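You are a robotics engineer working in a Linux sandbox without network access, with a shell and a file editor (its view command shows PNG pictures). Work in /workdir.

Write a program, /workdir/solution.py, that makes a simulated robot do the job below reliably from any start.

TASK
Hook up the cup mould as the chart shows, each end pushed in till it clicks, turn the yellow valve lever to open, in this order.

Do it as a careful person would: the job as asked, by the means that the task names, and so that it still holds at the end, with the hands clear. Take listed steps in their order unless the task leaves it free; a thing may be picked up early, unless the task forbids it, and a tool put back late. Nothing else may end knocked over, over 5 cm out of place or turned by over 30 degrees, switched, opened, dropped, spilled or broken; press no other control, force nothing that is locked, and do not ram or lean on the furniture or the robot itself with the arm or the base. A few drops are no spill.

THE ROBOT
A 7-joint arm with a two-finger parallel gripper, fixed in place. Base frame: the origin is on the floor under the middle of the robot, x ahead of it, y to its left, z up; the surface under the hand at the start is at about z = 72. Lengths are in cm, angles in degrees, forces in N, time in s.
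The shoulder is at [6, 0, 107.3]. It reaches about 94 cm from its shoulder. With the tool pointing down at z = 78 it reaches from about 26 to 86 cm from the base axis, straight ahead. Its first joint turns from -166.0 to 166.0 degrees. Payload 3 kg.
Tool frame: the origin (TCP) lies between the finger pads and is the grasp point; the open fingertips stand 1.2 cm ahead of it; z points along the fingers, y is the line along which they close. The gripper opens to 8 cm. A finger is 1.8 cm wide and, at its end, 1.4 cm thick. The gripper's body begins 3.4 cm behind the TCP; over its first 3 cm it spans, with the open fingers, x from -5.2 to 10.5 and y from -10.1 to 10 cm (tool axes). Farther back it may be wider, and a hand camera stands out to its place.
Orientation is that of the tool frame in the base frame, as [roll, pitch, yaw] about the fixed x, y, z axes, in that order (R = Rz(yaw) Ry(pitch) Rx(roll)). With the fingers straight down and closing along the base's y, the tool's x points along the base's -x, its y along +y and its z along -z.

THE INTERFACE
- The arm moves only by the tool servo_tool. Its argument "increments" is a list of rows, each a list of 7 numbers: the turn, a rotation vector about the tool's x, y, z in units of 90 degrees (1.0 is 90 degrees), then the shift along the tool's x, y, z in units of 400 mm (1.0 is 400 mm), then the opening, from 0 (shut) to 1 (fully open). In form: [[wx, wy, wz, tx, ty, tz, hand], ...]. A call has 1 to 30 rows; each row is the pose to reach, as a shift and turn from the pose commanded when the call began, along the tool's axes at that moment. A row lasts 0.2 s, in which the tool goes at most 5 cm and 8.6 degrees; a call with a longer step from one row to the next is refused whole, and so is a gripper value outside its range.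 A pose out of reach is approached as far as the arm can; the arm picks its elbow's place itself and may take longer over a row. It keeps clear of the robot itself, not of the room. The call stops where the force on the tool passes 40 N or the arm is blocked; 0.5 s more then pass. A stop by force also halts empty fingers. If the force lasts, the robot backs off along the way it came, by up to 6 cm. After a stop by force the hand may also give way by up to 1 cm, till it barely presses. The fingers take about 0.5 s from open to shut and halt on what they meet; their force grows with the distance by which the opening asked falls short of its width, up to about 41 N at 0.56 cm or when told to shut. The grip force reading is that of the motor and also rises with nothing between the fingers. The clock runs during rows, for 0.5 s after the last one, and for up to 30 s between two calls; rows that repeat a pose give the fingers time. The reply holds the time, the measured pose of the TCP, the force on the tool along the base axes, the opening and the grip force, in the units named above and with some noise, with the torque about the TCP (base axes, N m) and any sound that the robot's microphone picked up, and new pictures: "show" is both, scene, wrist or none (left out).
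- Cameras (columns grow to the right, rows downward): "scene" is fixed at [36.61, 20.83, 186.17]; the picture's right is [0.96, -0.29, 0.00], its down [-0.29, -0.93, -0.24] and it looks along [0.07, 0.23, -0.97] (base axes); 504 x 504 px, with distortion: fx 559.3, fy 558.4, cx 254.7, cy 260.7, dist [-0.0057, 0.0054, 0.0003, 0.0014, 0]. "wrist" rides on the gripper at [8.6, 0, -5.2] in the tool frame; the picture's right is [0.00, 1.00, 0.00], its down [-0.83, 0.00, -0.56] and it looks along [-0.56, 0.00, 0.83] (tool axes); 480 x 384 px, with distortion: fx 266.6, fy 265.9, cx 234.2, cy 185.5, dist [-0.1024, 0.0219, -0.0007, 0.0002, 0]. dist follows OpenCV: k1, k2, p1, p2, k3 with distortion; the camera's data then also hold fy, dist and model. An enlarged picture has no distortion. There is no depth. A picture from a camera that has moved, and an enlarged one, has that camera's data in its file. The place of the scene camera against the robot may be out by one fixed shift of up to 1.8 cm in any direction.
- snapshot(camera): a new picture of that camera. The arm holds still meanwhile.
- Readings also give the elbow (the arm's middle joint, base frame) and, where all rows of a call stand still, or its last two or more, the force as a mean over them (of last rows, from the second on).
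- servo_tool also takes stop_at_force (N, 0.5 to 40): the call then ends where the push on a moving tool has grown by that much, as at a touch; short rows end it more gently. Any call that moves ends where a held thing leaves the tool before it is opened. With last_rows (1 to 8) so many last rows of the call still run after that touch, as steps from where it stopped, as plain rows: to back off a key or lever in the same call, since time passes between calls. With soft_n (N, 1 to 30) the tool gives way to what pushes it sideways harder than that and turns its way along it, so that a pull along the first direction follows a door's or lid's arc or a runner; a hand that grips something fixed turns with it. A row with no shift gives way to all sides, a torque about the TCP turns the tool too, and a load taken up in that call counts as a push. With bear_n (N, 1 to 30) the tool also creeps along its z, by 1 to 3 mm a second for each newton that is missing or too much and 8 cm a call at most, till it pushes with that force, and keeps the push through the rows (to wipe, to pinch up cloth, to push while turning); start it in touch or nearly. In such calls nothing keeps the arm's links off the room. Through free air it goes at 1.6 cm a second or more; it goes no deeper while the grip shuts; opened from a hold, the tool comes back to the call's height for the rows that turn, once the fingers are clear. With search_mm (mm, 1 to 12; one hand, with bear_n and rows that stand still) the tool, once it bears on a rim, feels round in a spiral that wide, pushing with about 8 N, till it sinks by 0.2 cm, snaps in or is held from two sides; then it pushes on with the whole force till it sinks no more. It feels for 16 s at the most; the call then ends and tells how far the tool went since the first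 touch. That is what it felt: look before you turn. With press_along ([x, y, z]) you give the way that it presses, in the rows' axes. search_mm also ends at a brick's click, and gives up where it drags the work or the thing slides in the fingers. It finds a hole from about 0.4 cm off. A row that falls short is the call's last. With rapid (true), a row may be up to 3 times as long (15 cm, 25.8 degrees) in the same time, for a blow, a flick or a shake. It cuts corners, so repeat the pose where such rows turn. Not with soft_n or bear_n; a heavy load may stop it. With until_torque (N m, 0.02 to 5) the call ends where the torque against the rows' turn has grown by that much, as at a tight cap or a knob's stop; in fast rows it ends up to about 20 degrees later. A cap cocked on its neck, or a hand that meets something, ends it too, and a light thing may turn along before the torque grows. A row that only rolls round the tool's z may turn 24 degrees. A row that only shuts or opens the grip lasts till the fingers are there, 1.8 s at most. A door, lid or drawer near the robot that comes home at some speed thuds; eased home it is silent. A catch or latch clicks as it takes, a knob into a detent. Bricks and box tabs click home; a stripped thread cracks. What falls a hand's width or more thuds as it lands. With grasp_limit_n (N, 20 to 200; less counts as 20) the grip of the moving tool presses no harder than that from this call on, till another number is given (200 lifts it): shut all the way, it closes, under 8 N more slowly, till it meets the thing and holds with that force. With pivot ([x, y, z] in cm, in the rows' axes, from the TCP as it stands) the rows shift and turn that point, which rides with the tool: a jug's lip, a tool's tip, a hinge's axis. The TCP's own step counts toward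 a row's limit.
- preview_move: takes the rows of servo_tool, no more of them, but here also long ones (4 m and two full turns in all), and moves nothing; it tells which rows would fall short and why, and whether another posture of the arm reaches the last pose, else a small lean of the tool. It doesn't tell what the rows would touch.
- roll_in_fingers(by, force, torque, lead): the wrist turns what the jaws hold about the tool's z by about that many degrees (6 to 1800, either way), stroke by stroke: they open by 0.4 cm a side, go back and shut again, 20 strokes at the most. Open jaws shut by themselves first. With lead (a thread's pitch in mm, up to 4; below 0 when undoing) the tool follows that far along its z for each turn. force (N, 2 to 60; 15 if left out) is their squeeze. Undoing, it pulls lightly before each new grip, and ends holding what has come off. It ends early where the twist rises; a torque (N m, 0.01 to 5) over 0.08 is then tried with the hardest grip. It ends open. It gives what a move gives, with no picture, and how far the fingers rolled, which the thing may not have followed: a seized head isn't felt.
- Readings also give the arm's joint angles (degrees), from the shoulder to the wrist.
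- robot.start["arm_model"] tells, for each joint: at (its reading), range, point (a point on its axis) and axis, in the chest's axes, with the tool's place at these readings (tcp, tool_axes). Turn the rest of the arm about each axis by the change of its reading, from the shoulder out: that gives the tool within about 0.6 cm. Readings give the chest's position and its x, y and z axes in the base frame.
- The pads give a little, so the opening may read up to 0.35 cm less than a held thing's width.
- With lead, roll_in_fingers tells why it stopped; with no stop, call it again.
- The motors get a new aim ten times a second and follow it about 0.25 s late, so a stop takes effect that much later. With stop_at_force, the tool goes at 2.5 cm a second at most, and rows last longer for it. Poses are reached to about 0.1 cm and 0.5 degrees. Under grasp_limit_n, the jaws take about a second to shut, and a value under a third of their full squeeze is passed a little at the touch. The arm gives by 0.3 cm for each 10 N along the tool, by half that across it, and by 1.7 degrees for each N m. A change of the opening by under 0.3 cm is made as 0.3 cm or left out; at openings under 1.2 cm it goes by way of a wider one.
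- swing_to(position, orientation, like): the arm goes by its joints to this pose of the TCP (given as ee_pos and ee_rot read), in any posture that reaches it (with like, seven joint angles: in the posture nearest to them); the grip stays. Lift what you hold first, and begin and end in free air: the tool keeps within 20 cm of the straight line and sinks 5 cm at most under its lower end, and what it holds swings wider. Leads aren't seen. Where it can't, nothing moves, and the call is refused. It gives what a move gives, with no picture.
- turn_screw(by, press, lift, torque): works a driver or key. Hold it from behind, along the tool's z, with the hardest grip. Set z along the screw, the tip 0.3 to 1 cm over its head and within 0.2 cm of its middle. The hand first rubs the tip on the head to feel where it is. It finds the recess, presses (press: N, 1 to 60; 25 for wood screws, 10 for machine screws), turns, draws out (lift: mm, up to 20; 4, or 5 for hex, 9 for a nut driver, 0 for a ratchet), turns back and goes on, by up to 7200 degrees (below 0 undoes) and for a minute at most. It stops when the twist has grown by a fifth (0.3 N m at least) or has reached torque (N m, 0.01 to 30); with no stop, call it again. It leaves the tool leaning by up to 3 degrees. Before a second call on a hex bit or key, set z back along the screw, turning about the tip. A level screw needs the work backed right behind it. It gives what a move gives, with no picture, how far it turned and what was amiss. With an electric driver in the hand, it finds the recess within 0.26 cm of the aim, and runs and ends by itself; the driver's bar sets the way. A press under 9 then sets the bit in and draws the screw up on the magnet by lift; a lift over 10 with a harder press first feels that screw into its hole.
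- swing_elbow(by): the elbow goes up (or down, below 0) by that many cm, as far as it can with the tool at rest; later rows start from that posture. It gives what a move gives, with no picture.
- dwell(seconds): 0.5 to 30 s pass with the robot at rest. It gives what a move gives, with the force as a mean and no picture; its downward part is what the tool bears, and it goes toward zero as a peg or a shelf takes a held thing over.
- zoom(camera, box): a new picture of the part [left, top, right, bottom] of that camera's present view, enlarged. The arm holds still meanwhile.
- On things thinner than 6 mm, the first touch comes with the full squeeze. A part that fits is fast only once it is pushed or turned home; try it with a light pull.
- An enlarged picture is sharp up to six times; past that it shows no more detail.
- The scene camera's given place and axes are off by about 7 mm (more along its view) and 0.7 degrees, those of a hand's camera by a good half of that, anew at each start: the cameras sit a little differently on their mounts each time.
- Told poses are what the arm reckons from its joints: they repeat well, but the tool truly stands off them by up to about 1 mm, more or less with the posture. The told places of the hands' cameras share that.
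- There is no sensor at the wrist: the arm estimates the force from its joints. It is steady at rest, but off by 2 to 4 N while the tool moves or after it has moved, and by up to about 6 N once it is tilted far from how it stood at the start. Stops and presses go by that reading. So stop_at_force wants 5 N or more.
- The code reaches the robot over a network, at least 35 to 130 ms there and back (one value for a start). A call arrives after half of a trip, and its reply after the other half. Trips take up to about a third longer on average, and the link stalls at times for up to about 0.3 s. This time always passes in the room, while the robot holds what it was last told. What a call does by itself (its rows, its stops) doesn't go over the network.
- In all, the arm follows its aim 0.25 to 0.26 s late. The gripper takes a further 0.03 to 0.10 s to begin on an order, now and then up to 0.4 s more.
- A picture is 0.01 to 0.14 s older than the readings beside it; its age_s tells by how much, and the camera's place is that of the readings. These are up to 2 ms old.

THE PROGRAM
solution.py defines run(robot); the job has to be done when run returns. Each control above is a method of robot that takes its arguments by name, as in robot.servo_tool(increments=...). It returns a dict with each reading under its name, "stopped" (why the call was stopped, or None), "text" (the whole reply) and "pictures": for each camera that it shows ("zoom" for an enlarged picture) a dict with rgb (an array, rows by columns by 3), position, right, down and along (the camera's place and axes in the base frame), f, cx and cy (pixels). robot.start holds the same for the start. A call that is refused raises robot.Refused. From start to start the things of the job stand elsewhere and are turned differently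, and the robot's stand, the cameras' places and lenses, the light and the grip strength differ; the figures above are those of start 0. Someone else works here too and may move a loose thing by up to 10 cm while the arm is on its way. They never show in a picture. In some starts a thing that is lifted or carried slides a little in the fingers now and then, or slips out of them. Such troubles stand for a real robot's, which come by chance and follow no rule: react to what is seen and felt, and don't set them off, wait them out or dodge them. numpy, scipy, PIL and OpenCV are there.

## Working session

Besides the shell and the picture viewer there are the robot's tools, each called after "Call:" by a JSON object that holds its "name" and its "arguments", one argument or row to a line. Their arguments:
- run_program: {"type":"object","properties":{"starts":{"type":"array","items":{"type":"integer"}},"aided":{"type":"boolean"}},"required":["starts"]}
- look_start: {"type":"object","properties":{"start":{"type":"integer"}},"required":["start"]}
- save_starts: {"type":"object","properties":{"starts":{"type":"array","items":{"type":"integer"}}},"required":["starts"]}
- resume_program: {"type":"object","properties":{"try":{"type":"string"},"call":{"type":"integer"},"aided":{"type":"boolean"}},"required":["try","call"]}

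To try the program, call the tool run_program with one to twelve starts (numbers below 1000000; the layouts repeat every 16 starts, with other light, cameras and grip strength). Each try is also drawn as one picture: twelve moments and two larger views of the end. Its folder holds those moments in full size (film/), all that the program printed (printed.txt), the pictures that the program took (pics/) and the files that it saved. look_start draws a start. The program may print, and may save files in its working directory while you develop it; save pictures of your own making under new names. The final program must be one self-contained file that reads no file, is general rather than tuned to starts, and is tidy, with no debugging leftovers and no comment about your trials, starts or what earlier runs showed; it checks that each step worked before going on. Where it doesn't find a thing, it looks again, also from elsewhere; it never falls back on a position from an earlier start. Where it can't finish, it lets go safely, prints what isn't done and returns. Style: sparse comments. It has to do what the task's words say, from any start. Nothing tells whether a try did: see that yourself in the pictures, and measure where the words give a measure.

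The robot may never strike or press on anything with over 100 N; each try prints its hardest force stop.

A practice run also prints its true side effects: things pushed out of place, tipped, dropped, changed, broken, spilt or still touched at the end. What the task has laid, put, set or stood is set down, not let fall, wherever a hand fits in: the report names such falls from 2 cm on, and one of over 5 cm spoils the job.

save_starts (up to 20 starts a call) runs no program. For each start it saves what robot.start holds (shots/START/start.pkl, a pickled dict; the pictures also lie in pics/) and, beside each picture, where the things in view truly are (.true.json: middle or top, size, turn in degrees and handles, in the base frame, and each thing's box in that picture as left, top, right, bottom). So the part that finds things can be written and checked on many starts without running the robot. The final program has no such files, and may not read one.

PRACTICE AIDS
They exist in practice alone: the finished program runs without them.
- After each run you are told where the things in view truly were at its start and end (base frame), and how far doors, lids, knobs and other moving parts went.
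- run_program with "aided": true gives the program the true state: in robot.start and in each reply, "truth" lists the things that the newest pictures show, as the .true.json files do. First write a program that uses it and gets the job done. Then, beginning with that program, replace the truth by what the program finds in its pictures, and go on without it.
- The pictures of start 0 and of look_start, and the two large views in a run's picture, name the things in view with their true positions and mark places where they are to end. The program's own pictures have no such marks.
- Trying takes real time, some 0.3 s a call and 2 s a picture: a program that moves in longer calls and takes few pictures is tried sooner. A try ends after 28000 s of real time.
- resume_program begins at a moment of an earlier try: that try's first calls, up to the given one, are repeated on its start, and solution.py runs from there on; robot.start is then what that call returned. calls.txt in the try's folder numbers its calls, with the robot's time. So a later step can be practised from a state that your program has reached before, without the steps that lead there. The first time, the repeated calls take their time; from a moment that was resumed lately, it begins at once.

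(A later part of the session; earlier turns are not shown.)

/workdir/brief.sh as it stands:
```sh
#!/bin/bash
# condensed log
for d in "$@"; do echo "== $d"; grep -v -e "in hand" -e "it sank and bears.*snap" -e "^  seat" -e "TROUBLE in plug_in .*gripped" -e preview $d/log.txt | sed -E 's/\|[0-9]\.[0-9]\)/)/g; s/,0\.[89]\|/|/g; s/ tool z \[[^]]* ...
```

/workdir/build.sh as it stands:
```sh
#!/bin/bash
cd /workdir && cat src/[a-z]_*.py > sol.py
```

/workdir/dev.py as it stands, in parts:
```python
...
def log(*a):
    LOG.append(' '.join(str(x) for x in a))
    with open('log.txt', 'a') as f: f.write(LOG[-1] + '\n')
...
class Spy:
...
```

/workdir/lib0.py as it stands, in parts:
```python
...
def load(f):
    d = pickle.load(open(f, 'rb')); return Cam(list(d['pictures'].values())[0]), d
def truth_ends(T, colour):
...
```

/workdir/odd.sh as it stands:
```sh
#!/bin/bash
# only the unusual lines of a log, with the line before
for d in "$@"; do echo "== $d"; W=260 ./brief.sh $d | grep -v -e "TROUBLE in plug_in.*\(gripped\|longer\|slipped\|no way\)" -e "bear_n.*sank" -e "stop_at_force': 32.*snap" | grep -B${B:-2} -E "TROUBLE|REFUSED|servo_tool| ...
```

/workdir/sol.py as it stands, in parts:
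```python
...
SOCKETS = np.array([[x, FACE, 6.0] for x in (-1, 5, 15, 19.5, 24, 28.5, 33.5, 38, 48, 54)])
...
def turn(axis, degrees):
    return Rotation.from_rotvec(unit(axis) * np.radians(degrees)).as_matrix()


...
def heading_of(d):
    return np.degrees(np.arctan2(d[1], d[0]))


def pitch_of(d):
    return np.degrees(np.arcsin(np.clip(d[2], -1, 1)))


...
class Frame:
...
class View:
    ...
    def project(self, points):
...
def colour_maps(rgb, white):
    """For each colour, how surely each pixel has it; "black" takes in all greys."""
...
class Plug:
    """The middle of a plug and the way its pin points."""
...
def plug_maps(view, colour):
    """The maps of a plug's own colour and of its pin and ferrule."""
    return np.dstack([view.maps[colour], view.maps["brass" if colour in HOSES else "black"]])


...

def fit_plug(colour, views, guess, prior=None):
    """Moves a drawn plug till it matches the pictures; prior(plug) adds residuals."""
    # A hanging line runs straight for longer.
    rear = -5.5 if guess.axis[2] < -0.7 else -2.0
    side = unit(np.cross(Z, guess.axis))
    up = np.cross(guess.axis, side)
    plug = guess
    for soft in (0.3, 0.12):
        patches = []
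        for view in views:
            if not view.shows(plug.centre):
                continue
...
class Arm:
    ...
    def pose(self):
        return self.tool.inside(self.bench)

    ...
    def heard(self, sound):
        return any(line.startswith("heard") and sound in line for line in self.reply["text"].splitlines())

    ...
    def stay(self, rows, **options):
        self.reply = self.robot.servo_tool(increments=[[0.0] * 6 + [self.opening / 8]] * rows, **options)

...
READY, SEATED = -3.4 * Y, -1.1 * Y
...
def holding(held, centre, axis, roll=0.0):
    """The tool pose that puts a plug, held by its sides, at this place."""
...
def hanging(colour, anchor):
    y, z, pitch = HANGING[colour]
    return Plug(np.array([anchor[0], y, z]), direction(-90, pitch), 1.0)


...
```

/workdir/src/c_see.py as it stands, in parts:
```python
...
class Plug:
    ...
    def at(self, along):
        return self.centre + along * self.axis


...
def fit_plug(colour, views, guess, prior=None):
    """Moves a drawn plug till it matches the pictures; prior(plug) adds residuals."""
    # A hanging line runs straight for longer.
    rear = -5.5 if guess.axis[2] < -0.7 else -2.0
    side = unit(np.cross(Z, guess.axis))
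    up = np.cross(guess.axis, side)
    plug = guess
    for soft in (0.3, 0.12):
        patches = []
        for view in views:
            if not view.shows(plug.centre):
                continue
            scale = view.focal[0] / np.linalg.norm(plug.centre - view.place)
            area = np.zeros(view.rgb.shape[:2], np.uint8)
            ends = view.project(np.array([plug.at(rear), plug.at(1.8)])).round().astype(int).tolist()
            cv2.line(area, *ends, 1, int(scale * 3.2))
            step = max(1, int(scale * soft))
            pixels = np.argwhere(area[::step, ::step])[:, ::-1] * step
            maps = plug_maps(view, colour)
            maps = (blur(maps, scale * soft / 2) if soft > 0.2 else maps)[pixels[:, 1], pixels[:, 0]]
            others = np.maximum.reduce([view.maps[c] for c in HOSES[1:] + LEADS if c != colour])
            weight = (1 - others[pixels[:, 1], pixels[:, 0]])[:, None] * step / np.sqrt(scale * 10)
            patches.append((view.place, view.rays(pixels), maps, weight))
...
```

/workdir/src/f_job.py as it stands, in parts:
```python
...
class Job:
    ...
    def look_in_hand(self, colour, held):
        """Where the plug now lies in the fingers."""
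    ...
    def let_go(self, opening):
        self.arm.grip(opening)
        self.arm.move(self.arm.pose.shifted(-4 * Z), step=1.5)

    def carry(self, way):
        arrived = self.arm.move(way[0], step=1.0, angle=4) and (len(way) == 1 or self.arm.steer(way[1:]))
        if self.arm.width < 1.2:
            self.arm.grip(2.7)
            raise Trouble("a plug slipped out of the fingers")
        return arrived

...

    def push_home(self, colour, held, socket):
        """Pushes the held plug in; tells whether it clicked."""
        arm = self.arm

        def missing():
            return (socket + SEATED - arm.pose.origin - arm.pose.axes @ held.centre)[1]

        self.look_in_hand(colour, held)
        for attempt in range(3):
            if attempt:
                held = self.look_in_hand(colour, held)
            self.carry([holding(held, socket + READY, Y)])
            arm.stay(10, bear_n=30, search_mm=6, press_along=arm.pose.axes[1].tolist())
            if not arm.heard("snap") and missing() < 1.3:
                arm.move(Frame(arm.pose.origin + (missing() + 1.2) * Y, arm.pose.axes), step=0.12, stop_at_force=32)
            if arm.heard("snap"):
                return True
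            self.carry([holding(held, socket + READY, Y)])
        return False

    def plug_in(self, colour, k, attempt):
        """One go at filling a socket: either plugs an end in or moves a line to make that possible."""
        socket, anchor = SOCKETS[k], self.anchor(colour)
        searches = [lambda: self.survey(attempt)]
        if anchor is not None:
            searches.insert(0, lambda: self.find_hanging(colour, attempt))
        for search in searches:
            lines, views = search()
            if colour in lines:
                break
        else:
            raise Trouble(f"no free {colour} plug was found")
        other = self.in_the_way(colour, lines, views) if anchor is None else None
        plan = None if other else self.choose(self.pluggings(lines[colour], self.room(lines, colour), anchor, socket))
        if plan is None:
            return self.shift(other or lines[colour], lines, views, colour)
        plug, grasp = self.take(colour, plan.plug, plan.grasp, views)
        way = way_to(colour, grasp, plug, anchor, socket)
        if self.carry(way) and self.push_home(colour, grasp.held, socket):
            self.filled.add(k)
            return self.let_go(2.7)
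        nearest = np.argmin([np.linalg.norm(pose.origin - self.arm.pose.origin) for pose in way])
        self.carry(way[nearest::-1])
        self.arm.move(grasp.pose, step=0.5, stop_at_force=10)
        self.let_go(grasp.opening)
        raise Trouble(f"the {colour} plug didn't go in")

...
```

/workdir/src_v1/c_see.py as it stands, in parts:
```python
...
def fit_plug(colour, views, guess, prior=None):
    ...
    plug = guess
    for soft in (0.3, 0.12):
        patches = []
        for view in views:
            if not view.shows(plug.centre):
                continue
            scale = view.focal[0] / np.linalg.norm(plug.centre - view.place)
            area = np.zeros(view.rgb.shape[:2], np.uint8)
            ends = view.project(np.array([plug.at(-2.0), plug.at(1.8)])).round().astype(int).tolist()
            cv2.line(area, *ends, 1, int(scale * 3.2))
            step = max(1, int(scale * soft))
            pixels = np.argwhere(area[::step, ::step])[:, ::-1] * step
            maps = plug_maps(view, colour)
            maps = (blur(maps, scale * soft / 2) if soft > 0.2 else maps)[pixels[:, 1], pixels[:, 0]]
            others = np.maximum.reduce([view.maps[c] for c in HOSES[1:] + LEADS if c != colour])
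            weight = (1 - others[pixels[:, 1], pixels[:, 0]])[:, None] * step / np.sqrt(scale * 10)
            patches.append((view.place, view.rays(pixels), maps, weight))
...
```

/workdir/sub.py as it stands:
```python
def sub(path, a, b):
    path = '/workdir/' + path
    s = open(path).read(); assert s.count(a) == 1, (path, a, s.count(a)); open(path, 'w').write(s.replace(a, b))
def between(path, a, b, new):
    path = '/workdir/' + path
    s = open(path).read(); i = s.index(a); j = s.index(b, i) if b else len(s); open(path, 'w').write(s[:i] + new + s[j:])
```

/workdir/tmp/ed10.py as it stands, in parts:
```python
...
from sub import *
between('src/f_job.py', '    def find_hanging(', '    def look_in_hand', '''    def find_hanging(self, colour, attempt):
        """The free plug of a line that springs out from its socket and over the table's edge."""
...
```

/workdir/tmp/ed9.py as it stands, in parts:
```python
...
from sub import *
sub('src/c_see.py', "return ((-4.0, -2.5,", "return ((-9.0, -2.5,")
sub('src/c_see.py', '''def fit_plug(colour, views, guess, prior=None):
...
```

View /workdir/tmp/hand.png

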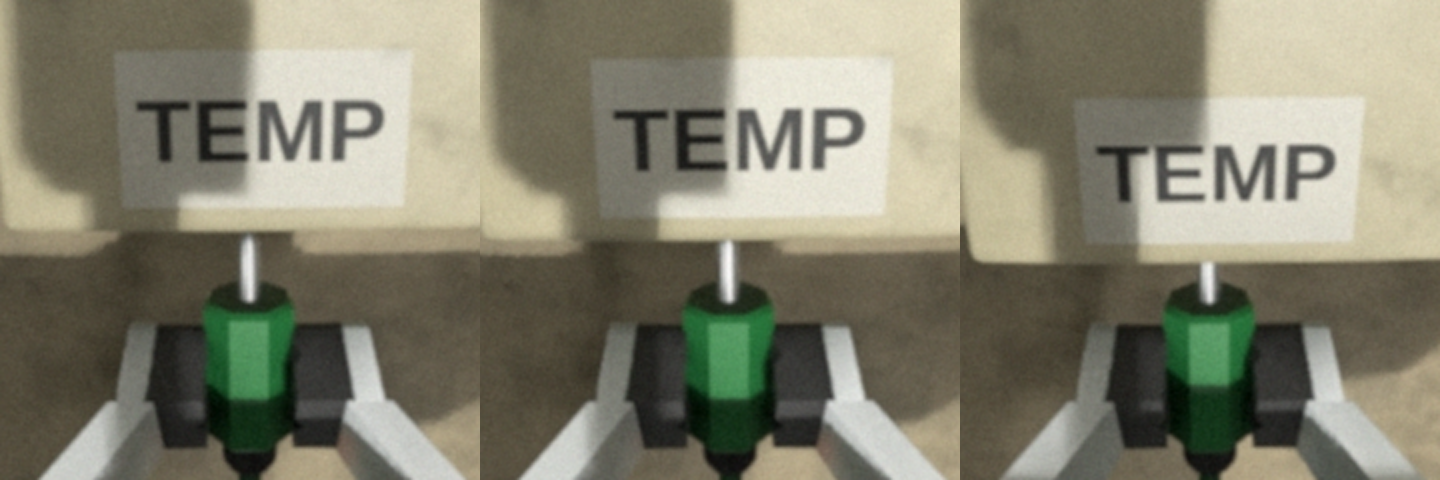

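```bash
cd /workdir && awk '$1>=322 && $1<=338' runs/029_start17/q.txt | cut -c1-150; awk '$1>=286 && $1<=289' runs/029_start17/q.txt | cut -c1-150; grep bench runs/029_start17/log.txt | cut -c1-200; cat > tmp/t_hang4.py <<'E'
import sys, pickle, glob; sys.path.insert(0,'/workdir')
import numpy as np, sol, cv2; from sol import *
from lib0 import truth_ends
np.set_printoptions(precision=2, suppress=True, linewidth=200)
tiles=[]
for f in sys.argv[1:]:
    (lines, views, white), bench, truth, filled, sockets, sh = pickle.load(open(f, 'rb'))
    colour = list(lines)[0]
    E = [((c - bench.origin) @ bench.axes, d @ bench.axes) for c, d in truth_ends(truth, colour)]
    c, d = [e for e in E if e[0][1] < -20][0]
    print(c, pitch_of(d), heading_of(d))
    for v in views:
        v.maps = colour_maps(v.rgb, white)
        x,y = v.project(c).round().astype(int)
        crop = lambda im: cv2.resize(cv2.copyMakeBorder(im,50,50,50,50,0)[y:y+100,x:x+100],(300,300),interpolation=cv2.INTER_CUBIC)
        a = crop(v.rgb); m = plug_maps(v, colour); b = crop((np.dstack([m[...,1], m[...,0], m[...,1]])*255).astype(np.uint8))
        for im in (a,b):
            for s in (-2.5,-1.7,0,1.1,2.45):
                p = (v.project(c+s*d) - [x-50,y-50] + 0.5)*3 - 0.5; cv2.circle(im, tuple(p.round().astype(int).tolist()), 2, (255,0,0), -1)
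        tiles.append(np.vstack([a,b]))
cv2.imwrite('tmp/hang3.png', np.hstack(tiles[:4])[...,::-1])
E
python tmp/t_hang4.py runs/029_start17/296_hanging.pkl $(ls runs/029_start24/*hanging.pkl | tail -2 | head -1)
```

```text
322 t512.8 swing_to [-54, 65, 39, 82, -48, 28, -180] [-1, 0, 0, 0, -1, 0, 0] [77.49, -28.35, 78.33]
324 t514.0 servo_tool [-54, 65, 38, 82, -48, 28, -179]  [77.46, -28.39, 78.31]
325 t523.6 servo_tool [-52, 67, 40, 76, -46, 32, -182]  [79.26, -28.55, 78.93]
326 t526.1 servo_tool [-52, 68, 40, 76, -45, 33, -183]  [79.29, -28.57, 78.94]
327 t527.4 servo_tool [-53, 65, 38, 82, -47, 28, -180]  [77.57, -28.39, 78.25]
329 t528.6 servo_tool [-52, 65, 39, 79, -45, 34, -181]  [77.87, -28.37, 78.87]
330 t547.0 servo_tool [-50, 67, 39, 74, -43, 38, -184]  [79.27, -28.53, 79.07]
331 t549.4 servo_tool [-49, 67, 39, 73, -43, 39, -184]  [79.29, -28.54, 79.1]
332 t550.6 servo_tool [-51, 65, 38, 78, -44, 34, -182]  [77.96, -28.4, 78.83]
334 t551.8 servo_tool [-52, 65, 38, 79, -44, 33, -182]  [78.14, -28.41, 79.15]
335 t560.8 servo_tool [-49, 66, 38, 74, -44, 36, -182]  [79.28, -28.5, 79.03]
336 t563.2 servo_tool [-49, 66, 38, 74, -43, 37, -183]  [79.29, -28.51, 79.03]
337 t564.5 servo_tool [-51, 65, 38, 79, -44, 33, -182]  [78.19, -28.3, 79.12]
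338 t565.7 servo_tool [-53, 64, 37, 82, -45, 27, -181]  [77.5, -28.44, 78.4]
287 t455.0 servo_tool [-14, 51, 0, 88, 7, 30, -20]  [77.57, -18.44, 78.55]
288 t460.0 servo_tool [-14, 55, -1, 80, 6, 34, -18]  [79.99, -18.46, 78.55]
289 t461.4 servo_tool [-14, 55, -1, 79, 6, 34, -18]  [80.02, -18.46, 78.51]
#10 bench True [85.16 19.62 71.87] [ 0.   -0.66 -0.23  0.03  0.31 -0.23] shoulder [ 19.81 -79.11  35.43] {'black': [3, 5], 'red': [1, 4], 'blue': [0, 2], 'green': [7, 8], 'orange': [6, 9]}
[ 38.49 -29.36  -4.77] -63.43494882292201 -89.86211426797672
[ 38.15 -30.11  -4.14] -54.73561031724529 -90.03503880940472
```

View /workdir/tmp/hang3.png

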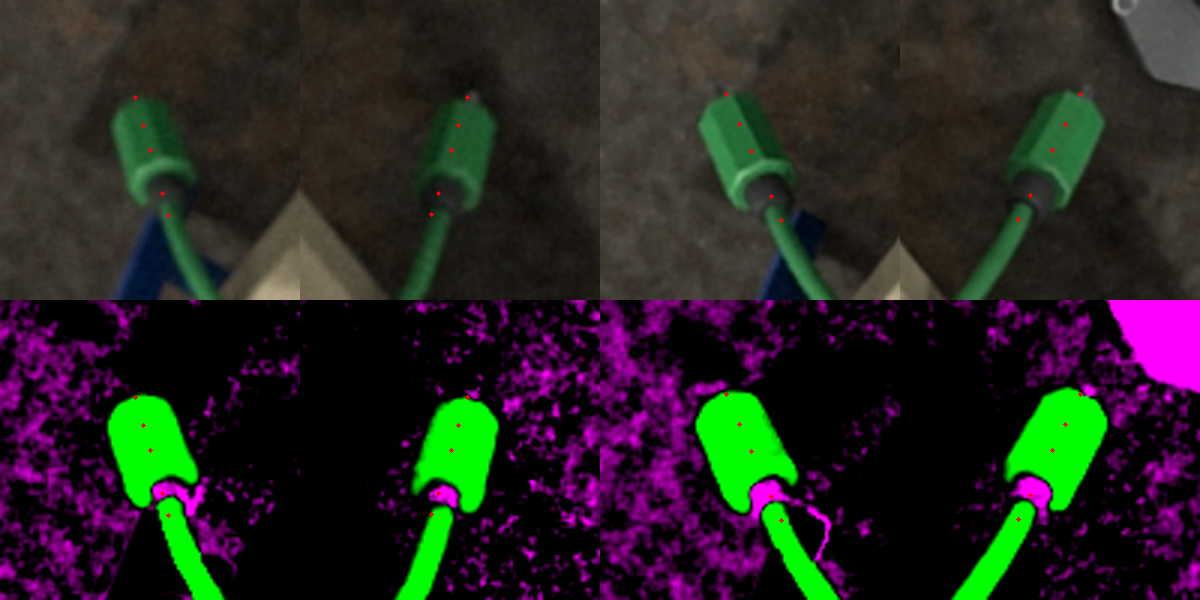

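```bash
cd /workdir && cat > tmp/t_hang5.py <<'E'
import sys, pickle, glob; sys.path.insert(0,'/workdir')
import numpy as np, sol, inspect; from sol import *
from lib0 import truth_ends
np.set_printoptions(precision=1, suppress=True, linewidth=200)
src = inspect.getsource(sol.fit_plug)
def variant(rear):
    ns = dict(vars(sol)); exec(src.replace('-5.5 if guess.axis[2] < -0.7 else -2.0', str(rear)), ns); return ns['fit_plug']
V = {(r, w): variant(r) for r, w in ((-0.5, 0.2), (-1.2, 0.2), (-2.0, 0.2), (-2.0, 0.7), (-5.5, 0.7))}
res = {}; seen = set()
for f in sorted(glob.glob('runs/02[16789]_*/*hanging.pkl')):
    (lines, views, white), bench, truth, filled, sockets, sh = pickle.load(open(f, 'rb'))
    if not lines or not truth: continue
    colour = list(lines)[0]
    if (f.split('/')[1], colour) in seen: continue
    seen.add((f.split('/')[1], colour))
    E = [((c - bench.origin) @ bench.axes, d @ bench.axes) for c, d in truth_ends(truth, colour)]
    E = [e for e in E if e[0][1] < -20]
    if not E: continue
    c, d = E[0]
    for v in views: v.maps = colour_maps(v.rgb, white)
    usual = hanging(colour, c); n = np.cross(X, -d); n *= -np.sign(n[1])
    for key, fit in V.items():
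        p = fit(colour, views, Plug(c + 0.1, usual.axis), lambda plug: key[1] * (plug.axis - usual.axis))
        res.setdefault((colour, key), []).append([10 * (p.centre - c) @ n, np.degrees(p.axis @ n), np.degrees(p.axis[0] - d[0])])
for (colour, key), r in res.items(): print(colour, key, len(r), 'mean', np.mean(r, 0), 'sd', np.std(r, 0), 'max', abs(np.array(r)).max(0))
E
python tmp/t_hang5.py; python - <<'E'
import pickle
o = pickle.load(open('/workdir/runs/029_start17/296_hanging.pkl','rb'))
print([t for t in o[2] if t['name'].startswith('green')])
E
```

```text
black (-0.5, 0.2) 18 mean [ 0.7 -0.5  0.1] sd [0.5 2.3 0.8] max [1.9 3.6 1.9]
black (-1.2, 0.2) 18 mean [ 0.7 -0.4  0.1] sd [0.6 1.5 0.8] max [1.9 2.5 2.1]
black (-2.0, 0.2) 18 mean [ 0.7 -0.4  0.1] sd [0.6 1.4 0.9] max [2.  2.3 2.5]
black (-2.0, 0.7) 18 mean [ 0.7 -0.4  0.1] sd [0.6 1.4 0.8] max [2.  2.3 2.5]
black (-5.5, 0.7) 18 mean [ 0.8  1.6 -0.2] sd [0.6 1.7 1. ] max [2.  4.1 2. ]
red (-0.5, 0.2) 17 mean [0.6 0.2 0.3] sd [0.7 0.9 0.9] max [1.9 2.1 1.6]
red (-1.2, 0.2) 17 mean [ 0.6 -0.   0.4] sd [0.7 0.9 0.8] max [1.8 2.  1.8]
red (-2.0, 0.2) 17 mean [ 0.6 -0.   0.4] sd [0.7 0.9 0.8] max [1.8 2.  1.7]
red (-2.0, 0.7) 17 mean [ 0.6 -0.   0.4] sd [0.7 0.9 0.8] max [1.8 2.  1.7]
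red (-5.5, 0.7) 17 mean [ 0.9  2.2 -0.2] sd [0.7 0.9 0.6] max [2.2 3.5 1.3]
blue (-0.5, 0.2) 16 mean [ 0.6  0.5 -0.3] sd [0.6 0.8 1.4] max [1.4 2.2 2.5]
blue (-1.2, 0.2) 16 mean [ 0.6  0.3 -0.3] sd [0.6 0.9 1.4] max [1.3 2.5 2.3]
blue (-2.0, 0.2) 16 mean [ 0.6  0.2 -0.3] sd [0.6 1.  1.3] max [1.3 2.3 2.4]
blue (-2.0, 0.7) 16 mean [ 0.6  0.2 -0.3] sd [0.6 1.  1.3] max [1.3 2.3 2.4]
blue (-5.5, 0.7) 16 mean [ 0.9  2.  -0.5] sd [0.6 1.2 1.4] max [1.7 4.3 2.4]
orange (-0.5, 0.2) 9 mean [ 0.6  0.2 -0.6] sd [0.9 1.3 1.5] max [2.1 2.5 2.5]
orange (-1.2, 0.2) 9 mean [ 0.7  0.2 -0.9] sd [0.9 0.9 1.2] max [2.3 1.7 2.4]
orange (-2.0, 0.2) 9 mean [ 0.7  0.2 -0.9] sd [0.9 0.9 1.2] max [2.3 1.7 2.6]
orange (-2.0, 0.7) 9 mean [ 0.7  0.2 -0.9] sd [0.9 0.9 1.2] max [2.3 1.6 2.6]
orange (-5.5, 0.7) 9 mean [ 1.1  2.9 -0.7] sd [0.8 0.7 1.4] max [2.5 4.2 2.9]
green (-0.5, 0.2) 8 mean [0.8 1.7 0.2] sd [0.8 1.4 1.3] max [1.8 3.9 2. ]
green (-1.2, 0.2) 8 mean [0.7 0.6 0.1] sd [0.8 1.5 1.4] max [1.8 2.7 2.2]
green (-2.0, 0.2) 8 mean [ 0.7  0.1 -0. ] sd [0.8 1.4 1.4] max [1.8 2.5 2.2]
green (-2.0, 0.7) 8 mean [ 0.7  0.1 -0. ] sd [0.8 1.3 1.4] max [1.8 2.4 2.1]
green (-5.5, 0.7) 8 mean [1.3 3.8 0.1] sd [0.8 1.5 1.2] max [2.4 6.1 2. ]
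[{'name': 'green lead', 'centre': [66.6, -18.6, 74.8], 'corners': [[78.1, -18.5, 78.0], [78.1, -18.5, 78.0], [56.7, -18.8, 69.1], [56.7, -18.8, 69.1]], 'top_z': 78.1}, {'name': 'green plug', 'centre': [80.3, -18.5, 78.0], 'size': [1.7, 1.7, 4.9], 'yaw': -65.0, 'tilt': 90, 'foot_top_z': [77.2, 78.9]}, {'name': 'green plug', 'centre': [55.7, -18.8, 67.1], 'size': [1.7, 1.7, 4.9], 'yaw': -175.0, 'tilt': 27, 'foot_top_z': [64.5, 69.7]}]
```

```bash
cd /workdir && python - <<'E'
from sub import *
sub('src/c_see.py', """    # A hanging line runs straight for longer.
    rear = -5.5 if guess.axis[2] < -0.7 else -2.0
""", "")
sub('src/c_see.py', "plug.at(rear)", "plug.at(-2.0)")
between('src/f_job.py', "    def push_home", "    def plug_in", '''    def push_home(self, colour, held, socket):
        """Pushes the held plug in; tells whether it clicked."""
        arm = self.arm

        def missing():
            return (socket + SEATED - arm.pose.origin - arm.pose.axes @ held.centre)[1]

        def bear():
            return {"bear_n": 30, "press_along": arm.pose.axes[1].tolist()}

        self.look_in_hand(colour, held)
        for attempt in range(3):
            if attempt:
                held = self.look_in_hand(colour, held)
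            self.carry([holding(held, socket + READY, Y)])
            arm.stay(10, search_mm=6, **bear())
            if not arm.heard("snap") and missing() < 1.3:
                arm.move(Frame(arm.pose.origin + (missing() + 1.2) * Y, arm.pose.axes), step=0.12, stop_at_force=32)
            # A pin that jams part of the way in comes free when it is rocked.
            for angle in (4, 4, -8, -4, -4, 8):
                if arm.heard("snap") or missing() > 1.3:
                    break
                rocking = turn(X, angle)
                arm.move(Frame(socket + rocking @ (arm.pose.origin - socket), rocking @ arm.pose.axes), angle=0.8, **bear())
            if arm.heard("snap"):
                return True
            self.carry([holding(held, socket + READY, Y)])
        return False

''')
E
./build.sh; cat > res.py <<'E'
"""Builds a Job in the middle of an earlier try."""
import sys, pickle; sys.path.insert(0, '/workdir')
import dev, sol; from sol import *
def job_at(robot, pkl, opening):
    layout = int(pkl.split('start')[1].split('/')[0]) % 16
    obj, bench, truth, filled, sockets, _ = pickle.load(open('/workdir/' + pkl, 'rb'))
    first = pickle.load(open(f'/workdir/shots/{layout}/start.pkl', 'rb'))
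    spy = dev.Spy(robot); now = spy.start; spy.start = now if 'arm_model' in now else first
    job = Job(spy); job.arm.reply = now; job.arm.opening = opening
    line = next(l for l in open('/workdir/' + pkl.rsplit('/', 1)[0] + '/log.txt') if ' bench True' in l)
    job.mount = np.array(line.split('] [')[1].split(']')[0].split(), float)
    job.arm.bench, job.sockets, job.filled = bench, sockets, set(filled)
    job.white = obj[3] if pkl.endswith('hand.pkl') else obj[2]
    return job, obj
E
cat > solution.py <<'E'
import sys; sys.path.insert(0,'/workdir')
from res import *
def run(robot):
    job, (c, h, *_) = job_at(robot, 'runs/029_start17/323_hand.pkl', 0.0)
    mv = job.arm.move
    def move(*a, **k):
        r = mv(*a, **k); p = job.arm.pose
        print(list(k), r, p.origin.round(2), round(pitch_of(p.axes @ h.axis), 1), job.arm.reply['ft_force'], job.arm.reply['wrist_torque'], job.arm.heard('snap')); return r
    job.arm.move = move
    print(job.push_home(c, h, SOCKETS[8]))
    job.let_go(2.7)
E
```

```text
(no output)
```

Call:
{"name": "resume_program", "arguments": {
  "try": "029_start17",
  "call": 322,
  "aided": true
}}

```text
start 17: the program ran to its end; ended at 531 s after 7 calls; force stops 1, the hardest at 41 N; side effects: none; picture: runs/030_start17/film.png
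truly, at the start (base frame, cm): red hose middle [77.6, 11.2, 72.5]; red coupling middle [77.4, 28.0, 72.8], turned -157.0 degrees; red coupling middle [78.5, -5.5, 72.8], turned -174.0 degrees; blue hose middle [64.8, 11.3, 72.5]; blue coupling middle [62.9, 27.5, 72.8], turned -115.0 degrees; blue coupling middle [66.7, -4.9, 72.8], turned 149.0 degrees; black hose middle [69.9, -6.8, 72.6]; black coupling middle [66.7, 6.1, 72.8], turned 14.0 degrees; black coupling middle [73.5, -19.7, 72.8], turned 15.0 degrees; green lead middle [69.2, -26.4, 72.5]; green plug middle [69.7, -12.2, 72.8], turned -174.0 degrees; green plug middle [68.7, -40.6, 72.8], turned 7.0 degrees; orange lead middle [63.7, -33.0, 72.4]; orange plug middle [63.0, -15.7, 72.8], turned 0.0 degrees; orange plug middle [64.5, -50.3, 72.8], turned 9.0 degrees; yellow valve lever middle [85.1, 17.2, 82.1], turned to 0.0 degrees (shut 0.0, open 90.0)
truly, at the end (base frame, cm): red hose middle [72.5, 5.0, 77.8]; red coupling middle [80.4, 14.4, 78.0], turned -155.0 degrees; red coupling middle [80.4, -4.5, 78.0], turned 67.0 degrees; blue hose middle [72.2, 12.4, 77.9]; blue coupling middle [80.4, 20.5, 78.0], turned -139.0 degrees; blue coupling middle [80.4, 4.5, 78.1], turned 25.0 degrees; black hose middle [73.2, -4.5, 77.6]; black coupling middle [80.4, 0.0, 78.0], turned -91.0 degrees; black coupling middle [80.4, -9.0, 78.0], turned 90.0 degrees; green lead middle [72.9, -23.6, 76.8]; green plug middle [80.3, -18.5, 78.0], turned -107.0 degrees; green plug middle [80.3, -28.5, 78.0], turned 19.0 degrees; orange lead middle [63.7, -33.0, 72.4]; orange plug middle [63.0, -15.7, 72.8], turned 0.0 degrees; orange plug middle [64.5, -50.3, 72.8], turned 9.0 degrees; yellow valve lever middle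 [85.1, 17.2, 82.1], turned to 0.0 degrees (shut 0.0, open 90.0)
truly, parts that move: yellow valve lever turns from 0 (shut) to 90 (open) degrees: 0 at the start, 0 to 0 on the way, 0 at the end
['step', 'angle'] True [48.03 -7.59  6.46] 0.2 [-0.1, -2.2, 0.8] [0.21, 0.14, 0.14] False
['step', 'stop_at_force'] False [48.19 -5.77  7.07] -1.5 [-6.8, 0.2, 2.9] [0.21, 0.03, 0.14] False
['angle', 'bear_n', 'press_along'] True [48.19 -5.2   6.89] 2.2 [-17.4, 0.8, 4.9] [0.24, 0.23, 0.25] True
True
['step'] True [48.19 -6.49 10.54] 2.5 [1.4, -4.1, -0.9] [0.41, 0.3, 0.25] False
```

```bash
cd /workdir && ./build.sh && grep -n "rocking" sol.py && printf "import sys; sys.path.insert(0,'/workdir')\nfrom dev import run\n" > solution.py && cat solution.py
```

```text
1140:                rocking = turn(X, angle)
1141:                arm.move(Frame(socket + rocking @ (arm.pose.origin - socket), rocking @ arm.pose.axes), angle=0.8, **bear())
import sys; sys.path.insert(0,'/workdir')
from dev import run
```

Call:
{"name": "run_program", "arguments": {
  "starts": [19,22,25,26,28,30],
  "aided": true
}}

```text
start 19: the program ran to its end; ended at 734 s after 471 calls; force stops 0; side effects: none; picture: runs/031_start19/film.png
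truly, at the start (base frame, cm): red hose middle [25.3, 49.8, 72.5]; red coupling middle [15.3, 63.3, 72.8], turned -164.0 degrees; red coupling middle [36.1, 36.9, 72.8], turned -137.0 degrees; blue hose middle [17.2, 47.6, 72.5]; blue coupling middle [5.4, 58.7, 72.8], turned -154.0 degrees; blue coupling middle [29.1, 36.4, 72.8], turned -89.0 degrees; black hose middle [38.9, 41.6, 72.6]; black coupling middle [32.4, 53.2, 72.8], turned -128.0 degrees; black coupling middle [45.5, 30.1, 72.8], turned 110.0 degrees; green lead middle [49.6, 30.3, 72.5]; green plug middle [40.6, 41.3, 72.8], turned 18.0 degrees; green plug middle [58.7, 19.4, 72.8], turned 60.0 degrees; orange lead middle [49.6, 20.8, 72.4]; orange plug middle [34.1, 28.5, 72.8], turned 60.0 degrees; orange plug middle [65.1, 13.0, 72.8], turned 70.0 degrees; yellow valve lever middle [30.3, 61.8, 82.1], turned to 0.0 degrees (shut 0.0, open 90.0)
truly, at the end (base frame, cm): red hose middle [30.1, 44.2, 77.4]; red coupling middle [28.9, 56.5, 78.0], turned 158.0 degrees; red coupling middle [42.3, 43.1, 78.0], turned 133.0 degrees; blue hose middle [24.6, 49.3, 77.7]; blue coupling middle [24.7, 60.7, 78.0], turned 130.0 degrees; blue coupling middle [36.0, 49.4, 78.0], turned 133.0 degrees; black hose middle [37.3, 38.0, 77.1]; black coupling middle [39.2, 46.2, 78.0], turned -120.0 degrees; black coupling middle [45.5, 39.9, 77.9], turned -140.0 degrees; green lead middle [50.8, 24.1, 76.8]; green plug middle [52.2, 33.1, 78.0], turned -29.0 degrees; green plug middle [59.3, 26.0, 78.0], turned -55.0 degrees; orange lead middle [50.7, 23.7, 76.9]; orange plug middle [49.1, 36.3, 78.0], turned -155.0 degrees; orange plug middle [63.6, 21.9, 78.0], turned -45.0 degrees; yellow valve lever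 middle [30.3, 64.9, 82.1], turned to 90.0 degrees (shut 0.0, open 90.0)
truly, parts that move: yellow valve lever turns from 0 (shut) to 90 (open) degrees: 0 at the start, 0 to 90 on the way, 90 at the end
all hooked up and the valve is open

start 22: the program ran to its end; ended at 680 s after 425 calls; force stops 0; side effects: none; picture: runs/031_start22/film.png
truly, at the start (base frame, cm): red hose middle [27.4, 54.4, 72.5]; red coupling middle [18.1, 68.4, 72.8], turned 15.0 degrees; red coupling middle [36.7, 40.4, 72.8], turned 72.0 degrees; blue hose middle [30.2, 46.2, 72.5]; blue coupling middle [19.7, 58.6, 72.8], turned -98.0 degrees; blue coupling middle [39.8, 33.0, 72.8], turned 107.0 degrees; black hose middle [18.6, 61.2, 72.8]; black coupling middle [7.5, 68.5, 72.8], turned 58.0 degrees; black coupling middle [29.8, 54.1, 72.9], turned 55.0 degrees; green lead middle [55.3, 31.0, 72.5]; green plug middle [45.6, 41.5, 72.8], turned -2.0 degrees; green plug middle [65.0, 20.5, 72.8], turned 98.0 degrees; orange lead middle [64.0, 25.6, 72.4]; orange plug middle [53.0, 38.9, 72.8], turned -29.0 degrees; orange plug middle [76.0, 13.2, 72.8], turned 146.0 degrees; yellow valve lever middle [37.3, 61.8, 82.1], turned to 0.0 degrees (shut 0.0, open 90.0)
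truly, at the end (base frame, cm): red hose middle [37.1, 44.2, 77.7]; red coupling middle [49.4, 43.1, 78.0], turned -60.0 degrees; red coupling middle [36.0, 56.5, 78.0], turned 136.0 degrees; blue hose middle [31.8, 49.3, 78.1]; blue coupling middle [43.0, 49.4, 78.0], turned -45.0 degrees; blue coupling middle [31.7, 60.7, 78.0], turned 135.0 degrees; black hose middle [44.3, 38.0, 77.2]; black coupling middle [52.6, 39.9, 78.0], turned -45.0 degrees; black coupling middle [46.2, 46.3, 78.0], turned 135.0 degrees; green lead middle [57.5, 24.2, 77.1]; green plug middle [59.3, 33.2, 78.0], turned -32.0 degrees; green plug middle [66.4, 26.1, 78.0], turned -53.0 degrees; orange lead middle [57.9, 23.7, 76.6]; orange plug middle [70.6, 21.9, 78.0], turned -45.0 degrees; orange plug middle [56.1, 36.4, 78.0], turned 104.0 degrees; yellow valve lever middle [37.3, 65.0, 82.1], turned to 90.0 degrees (shut 0.0, open 90.0)
truly, parts that move: yellow valve lever turns from 0 (shut) to 90 (open) degrees: 0 at the start, 0 to 90 on the way, 90 at the end
all hooked up and the valve is open

start 25: the program ran to its end; ended at 668 s after 439 calls; force stops 0; side effects: none; picture: runs/031_start25/film.png
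truly, at the start (base frame, cm): red hose middle [40.5, 59.2, 72.5]; red coupling middle [33.1, 74.3, 72.8], turned 88.0 degrees; red coupling middle [47.8, 44.1, 72.8], turned -59.0 degrees; blue hose middle [31.7, 51.5, 72.5]; blue coupling middle [19.8, 62.6, 72.8], turned -154.0 degrees; blue coupling middle [43.7, 40.4, 72.8], turned -89.0 degrees; black hose middle [55.0, 44.9, 72.6]; black coupling middle [47.1, 55.5, 72.8], turned -52.0 degrees; black coupling middle [63.0, 34.2, 72.8], turned 126.0 degrees; green lead middle [70.6, 32.9, 72.5]; green plug middle [60.7, 43.2, 72.8], turned 33.0 degrees; green plug middle [80.5, 22.7, 72.8], turned 52.0 degrees; orange lead middle [61.7, 23.7, 72.4]; orange plug middle [50.7, 37.0, 72.8], turned 37.0 degrees; orange plug middle [72.7, 10.4, 72.8], turned 46.0 degrees; yellow valve lever middle [44.4, 68.8, 82.1], turned to 0.0 degrees (shut 0.0, open 90.0)
truly, at the end (base frame, cm): red hose middle [44.3, 51.2, 77.6]; red coupling middle [43.1, 63.5, 78.0], turned 152.0 degrees; red coupling middle [56.5, 50.1, 78.0], turned 135.0 degrees; blue hose middle [38.8, 56.3, 77.9]; blue coupling middle [38.8, 67.8, 78.0], turned 139.0 degrees; blue coupling middle [50.1, 56.5, 78.0], turned 53.0 degrees; black hose middle [51.4, 45.1, 77.4]; black coupling middle [59.7, 46.9, 78.0], turned -48.0 degrees; black coupling middle [53.3, 53.3, 78.0], turned 161.0 degrees; green lead middle [64.7, 31.3, 76.7]; green plug middle [73.4, 33.1, 78.0], turned -45.0 degrees; green plug middle [66.3, 40.2, 78.0], turned 144.0 degrees; orange lead middle [64.9, 30.7, 76.9]; orange plug middle [77.7, 28.9, 78.0], turned -44.0 degrees; orange plug middle [63.2, 43.4, 78.0], turned -105.0 degrees; yellow valve lever middle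 [44.4, 72.0, 82.1], turned to 90.0 degrees (shut 0.0, open 90.0)
truly, parts that move: yellow valve lever turns from 0 (shut) to 90 (open) degrees: 0 at the start, 0 to 90 on the way, 90 at the end
all hooked up and the valve is open

start 26: the program ran to its end; ended at 640 s after 417 calls; force stops 0; side effects: none; picture: runs/031_start26/film.png
truly, at the start (base frame, cm): red hose middle [30.4, 68.4, 72.5]; red coupling middle [21.0, 82.4, 72.8], turned -151.0 degrees; red coupling middle [41.1, 55.6, 72.8], turned -141.0 degrees; blue hose middle [34.0, 57.3, 72.5]; blue coupling middle [23.7, 70.0, 72.8], turned -114.0 degrees; blue coupling middle [44.8, 45.1, 72.8], turned 152.0 degrees; black hose middle [46.6, 56.2, 72.6]; black coupling middle [37.5, 65.9, 72.8], turned -46.0 degrees; black coupling middle [55.7, 46.5, 72.8], turned 133.0 degrees; green lead middle [63.4, 29.3, 72.5]; green plug middle [53.7, 39.7, 72.8], turned 32.0 degrees; green plug middle [73.1, 18.9, 72.8], turned 51.0 degrees; orange lead middle [64.6, 23.5, 72.4]; orange plug middle [52.2, 35.5, 72.8], turned 43.0 degrees; orange plug middle [77.1, 11.5, 72.8], turned 52.0 degrees; yellow valve lever middle [40.9, 72.4, 82.1], turned to 0.0 degrees (shut 0.0, open 90.0)
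truly, at the end (base frame, cm): red hose middle [40.7, 54.8, 77.5]; red coupling middle [39.6, 67.1, 78.0], turned 147.0 degrees; red coupling middle [52.9, 53.7, 78.0], turned -40.0 degrees; blue hose middle [35.3, 59.8, 77.7]; blue coupling middle [35.3, 71.3, 78.0], turned 148.0 degrees; blue coupling middle [46.6, 60.0, 78.0], turned 141.0 degrees; black hose middle [47.9, 48.6, 77.3]; black coupling middle [56.1, 50.5, 78.0], turned -158.0 degrees; black coupling middle [49.8, 56.9, 78.0], turned 151.0 degrees; green lead middle [61.2, 34.9, 76.6]; green plug middle [69.9, 36.7, 78.0], turned -44.0 degrees; green plug middle [62.8, 43.7, 78.0], turned 165.0 degrees; orange lead middle [61.4, 34.2, 76.8]; orange plug middle [74.2, 32.4, 78.0], turned -43.0 degrees; orange plug middle [59.7, 46.9, 78.0], turned -136.0 degrees; yellow valve lever middle [40.9, 75.6, 82.1], turned to 90.0 degrees (shut 0.0, open 90.0)
truly, parts that move: yellow valve lever turns from 0 (shut) to 90 (open) degrees: 0 at the start, 0 to 90 on the way, 90 at the end
all hooked up and the valve is open

start 28: the program ran to its end; ended at 673 s after 412 calls; force stops 0; side effects: none; picture: runs/031_start28/film.png
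truly, at the start (base frame, cm): red hose middle [30.9, 41.8, 72.5]; red coupling middle [20.1, 54.6, 72.8], turned 102.0 degrees; red coupling middle [41.8, 28.9, 72.8], turned -45.0 degrees; blue hose middle [23.1, 40.8, 72.5]; blue coupling middle [10.8, 51.5, 72.8], turned -152.0 degrees; blue coupling middle [35.4, 30.1, 72.8], turned -87.0 degrees; black hose middle [39.4, 38.8, 72.6]; black coupling middle [30.1, 48.4, 72.8], turned -45.0 degrees; black coupling middle [48.6, 29.3, 72.8], turned 134.0 degrees; green lead middle [64.9, 13.1, 72.5]; green plug middle [52.4, 20.0, 72.8], turned 50.0 degrees; green plug middle [77.4, 6.2, 72.8], turned 69.0 degrees; orange lead middle [57.8, 9.4, 72.4]; orange plug middle [43.4, 19.1, 72.8], turned 53.0 degrees; orange plug middle [72.1, -0.3, 72.8], turned 62.0 degrees; yellow valve lever middle [37.3, 54.7, 82.1], turned to 0.0 degrees (shut 0.0, open 90.0)
truly, at the end (base frame, cm): red hose middle [37.1, 37.2, 77.8]; red coupling middle [49.4, 36.0, 78.0], turned -51.0 degrees; red coupling middle [36.0, 49.4, 78.0], turned -45.0 degrees; blue hose middle [31.7, 42.2, 78.0]; blue coupling middle [31.7, 53.7, 78.0], turned 129.0 degrees; blue coupling middle [43.0, 42.4, 78.0], turned 134.0 degrees; black hose middle [44.3, 30.9, 77.5]; black coupling middle [52.6, 32.8, 78.0], turned 155.0 degrees; black coupling middle [46.2, 39.2, 78.0], turned -53.0 degrees; green lead middle [57.6, 17.1, 76.8]; green plug middle [66.3, 19.0, 78.0], turned 12.0 degrees; green plug middle [59.3, 26.1, 78.0], turned -124.0 degrees; orange lead middle [57.9, 16.6, 77.0]; orange plug middle [56.1, 29.3, 78.0], turned 89.0 degrees; orange plug middle [70.6, 14.8, 78.0], turned -45.0 degrees; yellow valve lever middle [37.3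, 57.9, 82.1], turned to 90.0 degrees (shut 0.0, open 90.0)
truly, parts that move: yellow valve lever turns from 0 (shut) to 90 (open) degrees: 0 at the start, 0 to 90 on the way, 90 at the end
all hooked up and the valve is open

start 30: the program ran to its end; ended at 658 s after 418 calls; force stops 0; side effects: none; picture: runs/031_start30/film.png
truly, at the start (base frame, cm): red hose middle [70.2, 22.3, 72.5]; red coupling middle [70.2, 39.1, 72.8], turned 62.0 degrees; red coupling middle [70.3, 5.5, 72.8], turned -85.0 degrees; blue hose middle [63.9, 13.3, 72.5]; blue coupling middle [65.9, 29.4, 72.8], turned 152.0 degrees; blue coupling middle [61.9, -2.9, 72.8], turned -143.0 degrees; black hose middle [77.3, 4.8, 72.6]; black coupling middle [78.0, 18.1, 72.8], turned -92.0 degrees; black coupling middle [76.6, -8.5, 72.8], turned 87.0 degrees; green lead middle [69.6, -19.5, 72.5]; green plug middle [69.6, -5.2, 72.8], turned -11.0 degrees; green plug middle [69.6, -33.7, 72.8], turned 8.0 degrees; orange lead middle [67.6, -29.7, 72.4]; orange plug middle [65.3, -12.6, 72.8], turned 5.0 degrees; orange plug middle [69.8, -46.9, 72.8], turned 14.0 degrees; yellow valve lever middle [85.1, 17.3, 82.1], turned to 0.0 degrees (shut 0.0, open 90.0)
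truly, at the end (base frame, cm): red hose middle [72.5, 5.0, 77.5]; red coupling middle [80.4, -4.5, 78.0], turned 88.0 degrees; red coupling middle [80.4, 14.5, 78.0], turned 104.0 degrees; blue hose middle [72.2, 12.4, 77.8]; blue coupling middle [80.4, 20.5, 78.0], turned 95.0 degrees; blue coupling middle [80.4, 4.5, 78.0], turned 6.0 degrees; black hose middle [73.2, -4.5, 77.3]; black coupling middle [80.4, 0.0, 78.0], turned -164.0 degrees; black coupling middle [80.4, -9.0, 78.0], turned 102.0 degrees; green lead middle [72.8, -23.6, 76.9]; green plug middle [80.3, -18.5, 78.0], turned -134.0 degrees; green plug middle [80.3, -28.5, 78.0], turned -47.0 degrees; orange lead middle [72.6, -24.3, 77.1]; orange plug middle [80.4, -14.0, 78.0], turned 105.0 degrees; orange plug middle [80.4, -34.5, 78.0], turned -83.0 degrees; yellow valve lever middle [87.3, 19.5, 82.1], turned to 90.0 degrees (shut 0.0, open 90.0)
truly, parts that move: yellow valve lever turns from 0 (shut) to 90 (open) degrees: 0 at the start, 0 to 90 on the way, 90 at the end
all hooked up and the valve is open
```

```bash
cd /workdir && N=14 B=1 ./odd.sh runs/031_start{19,22,25,26,28,30} | cut -c1-190; grep -h "took" runs/029_start{16,18,24}/log.txt runs/031*/log.txt | awk '{for(i=1;i<=NF;i++) if($i=="deg" && $(i+1)>=5) print}' | sed -E 's/ +/ /g; s/tool z.*//' | cut -c1-140
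```

```text
== runs/031_start19
#73 t117 hanging black (28,-30,-1.8|-90) [ 28.5 -29.82 -1.81] h-90 p-33 s3.89 [ 0 -1 1] deg 0
 #77 REFUSED swing_to it found no way there; nothing moved [-64.0, 25.0, 93.0, 163.0, -72.0, 23.0, -129.0]
--
#166 t260 hanging red (5,-33,-7.9|-90) [ 5.36 -33.4 -7.87] h-90 p-57 s3.03 [ 0 -1 2] deg 1
 #172 REFUSED swing_to it found no way there; nothing moved [142.0, 41.0, -38.0, 154.0, -12.0, -1.0, 91.0]
== runs/031_start22
== runs/031_start25
#151 t229 hanging red (5,-33,-7.9|-91) [ 5.02 -33.35 -7.94] h-91 p-57 s3.10 [1 1 1] deg 1
 #158 REFUSED swing_to it found no way there; nothing moved [144.0, 68.0, -43.0, 127.0, 138.0, 6.0, -53.0]
--
#224 t341 hanging blue (-1,-33,-6.9|-91) [ -0.75 -33.15 -6.89] h-91 p-53 s2.46 [ 0 1 -1] deg 2
 #231 REFUSED swing_to it found no way there; nothing moved [143.0, 62.0, -45.0, 127.0, 136.0, 11.0, -59.0]
== runs/031_start26
#102 t158 survey red (14,-12|-1) (-19,-7|165); blue (-8,-14|175) (24,-17|-1); green (63,-15|-2) (34,-14|179); orange (36,-18|-179) (71,-17|2)
 #103 servo_tool {} ['out of reach, approached as far as the arm can: row 6 (row 6: the arm is stretched; short by 2.5 cm and 5.0 degrees)'] F [0.4, 0.9, 0.4] w 8.0 q [76, 72, 8, 21, -7, 88,
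--
 #339 took orange [ 70.88 -17.29 0.85] h1 p-0 s0.96  [-1 0 0] deg 0 w 1.57 q [15, 55, -5, 88, -11, 31, 66]
 #349 swing_to {'position': [53.97430778473479, 41.388536399601634, 81.15928736037388], 'like': [40.09555928224056, 33.77579186118455, 0.7191976085527783, 116.8149235597752, 1.51001648689560
--
#408 lever 1
 #411 servo_tool {'stop_at_force': 18} stopped in row 26: F; [] F [2.3, -1.0, 2.6] w 0.0 q [60, 64, 8, 61, -22, 37, 33]
== runs/031_start28
#403 lever 1
 #406 servo_tool {'stop_at_force': 18} stopped in row 26: F; [] F [0.3, -0.6, 3.9] w 0.0 q [47, 36, 10, 113, -43, 13, 50]
== runs/031_start30
 #337 took orange [ 32.19 -19.79 0.85] h-170 p-0 s0.88  [-1 1 0] deg 3 w 1.58 q [-19, 44, 5, 106, 12, 35, -125]
 #352 swing_to {'position': [77.61845009480369, -13.895801702280686, 78.75406878675008], 'like': [-10.755196987455271, 49.35170279475671, -0.39093516666258143, 91.1471203633964, 5.4135111073
 #45 took black [ 6.3 -15.37 0.85] h-164 p-7 s0.67 ERR mm [1 0 0] deg 7 held [-0.98 0. 0.21] 
 #195 took blue [-13.44 -22.25 1.08] h-172 p-5 s0.83 ERR mm [4 0 2] deg 6 held [-0.98 0. 0.21] 
 #335 took orange [ 33.84 -18.99 0.7 ] h177 p-11 s0.69 ERR mm [ 3 0 -2] deg 14 held [-0.98 0. 0.21] 
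 #372 took orange [ 33.78 -31.19 -10.7 ] h-86 p-74 s0.99 ERR mm [ 0 -3 1] deg 5 held [0.93 0. 0.37] 
 #305 took green [ 38.21 -30.44 -4.18] h-90 p-49 s1.00 ERR mm [ 1 -3 0] deg 6 held [0.93 0. 0.37] 
 #51 took black [ 51.2 -19.36 0.81] h-21 p-7 s0.70 ERR mm [ 0 1 -1] deg 5 held [-0.98 0. 0.21] 
```

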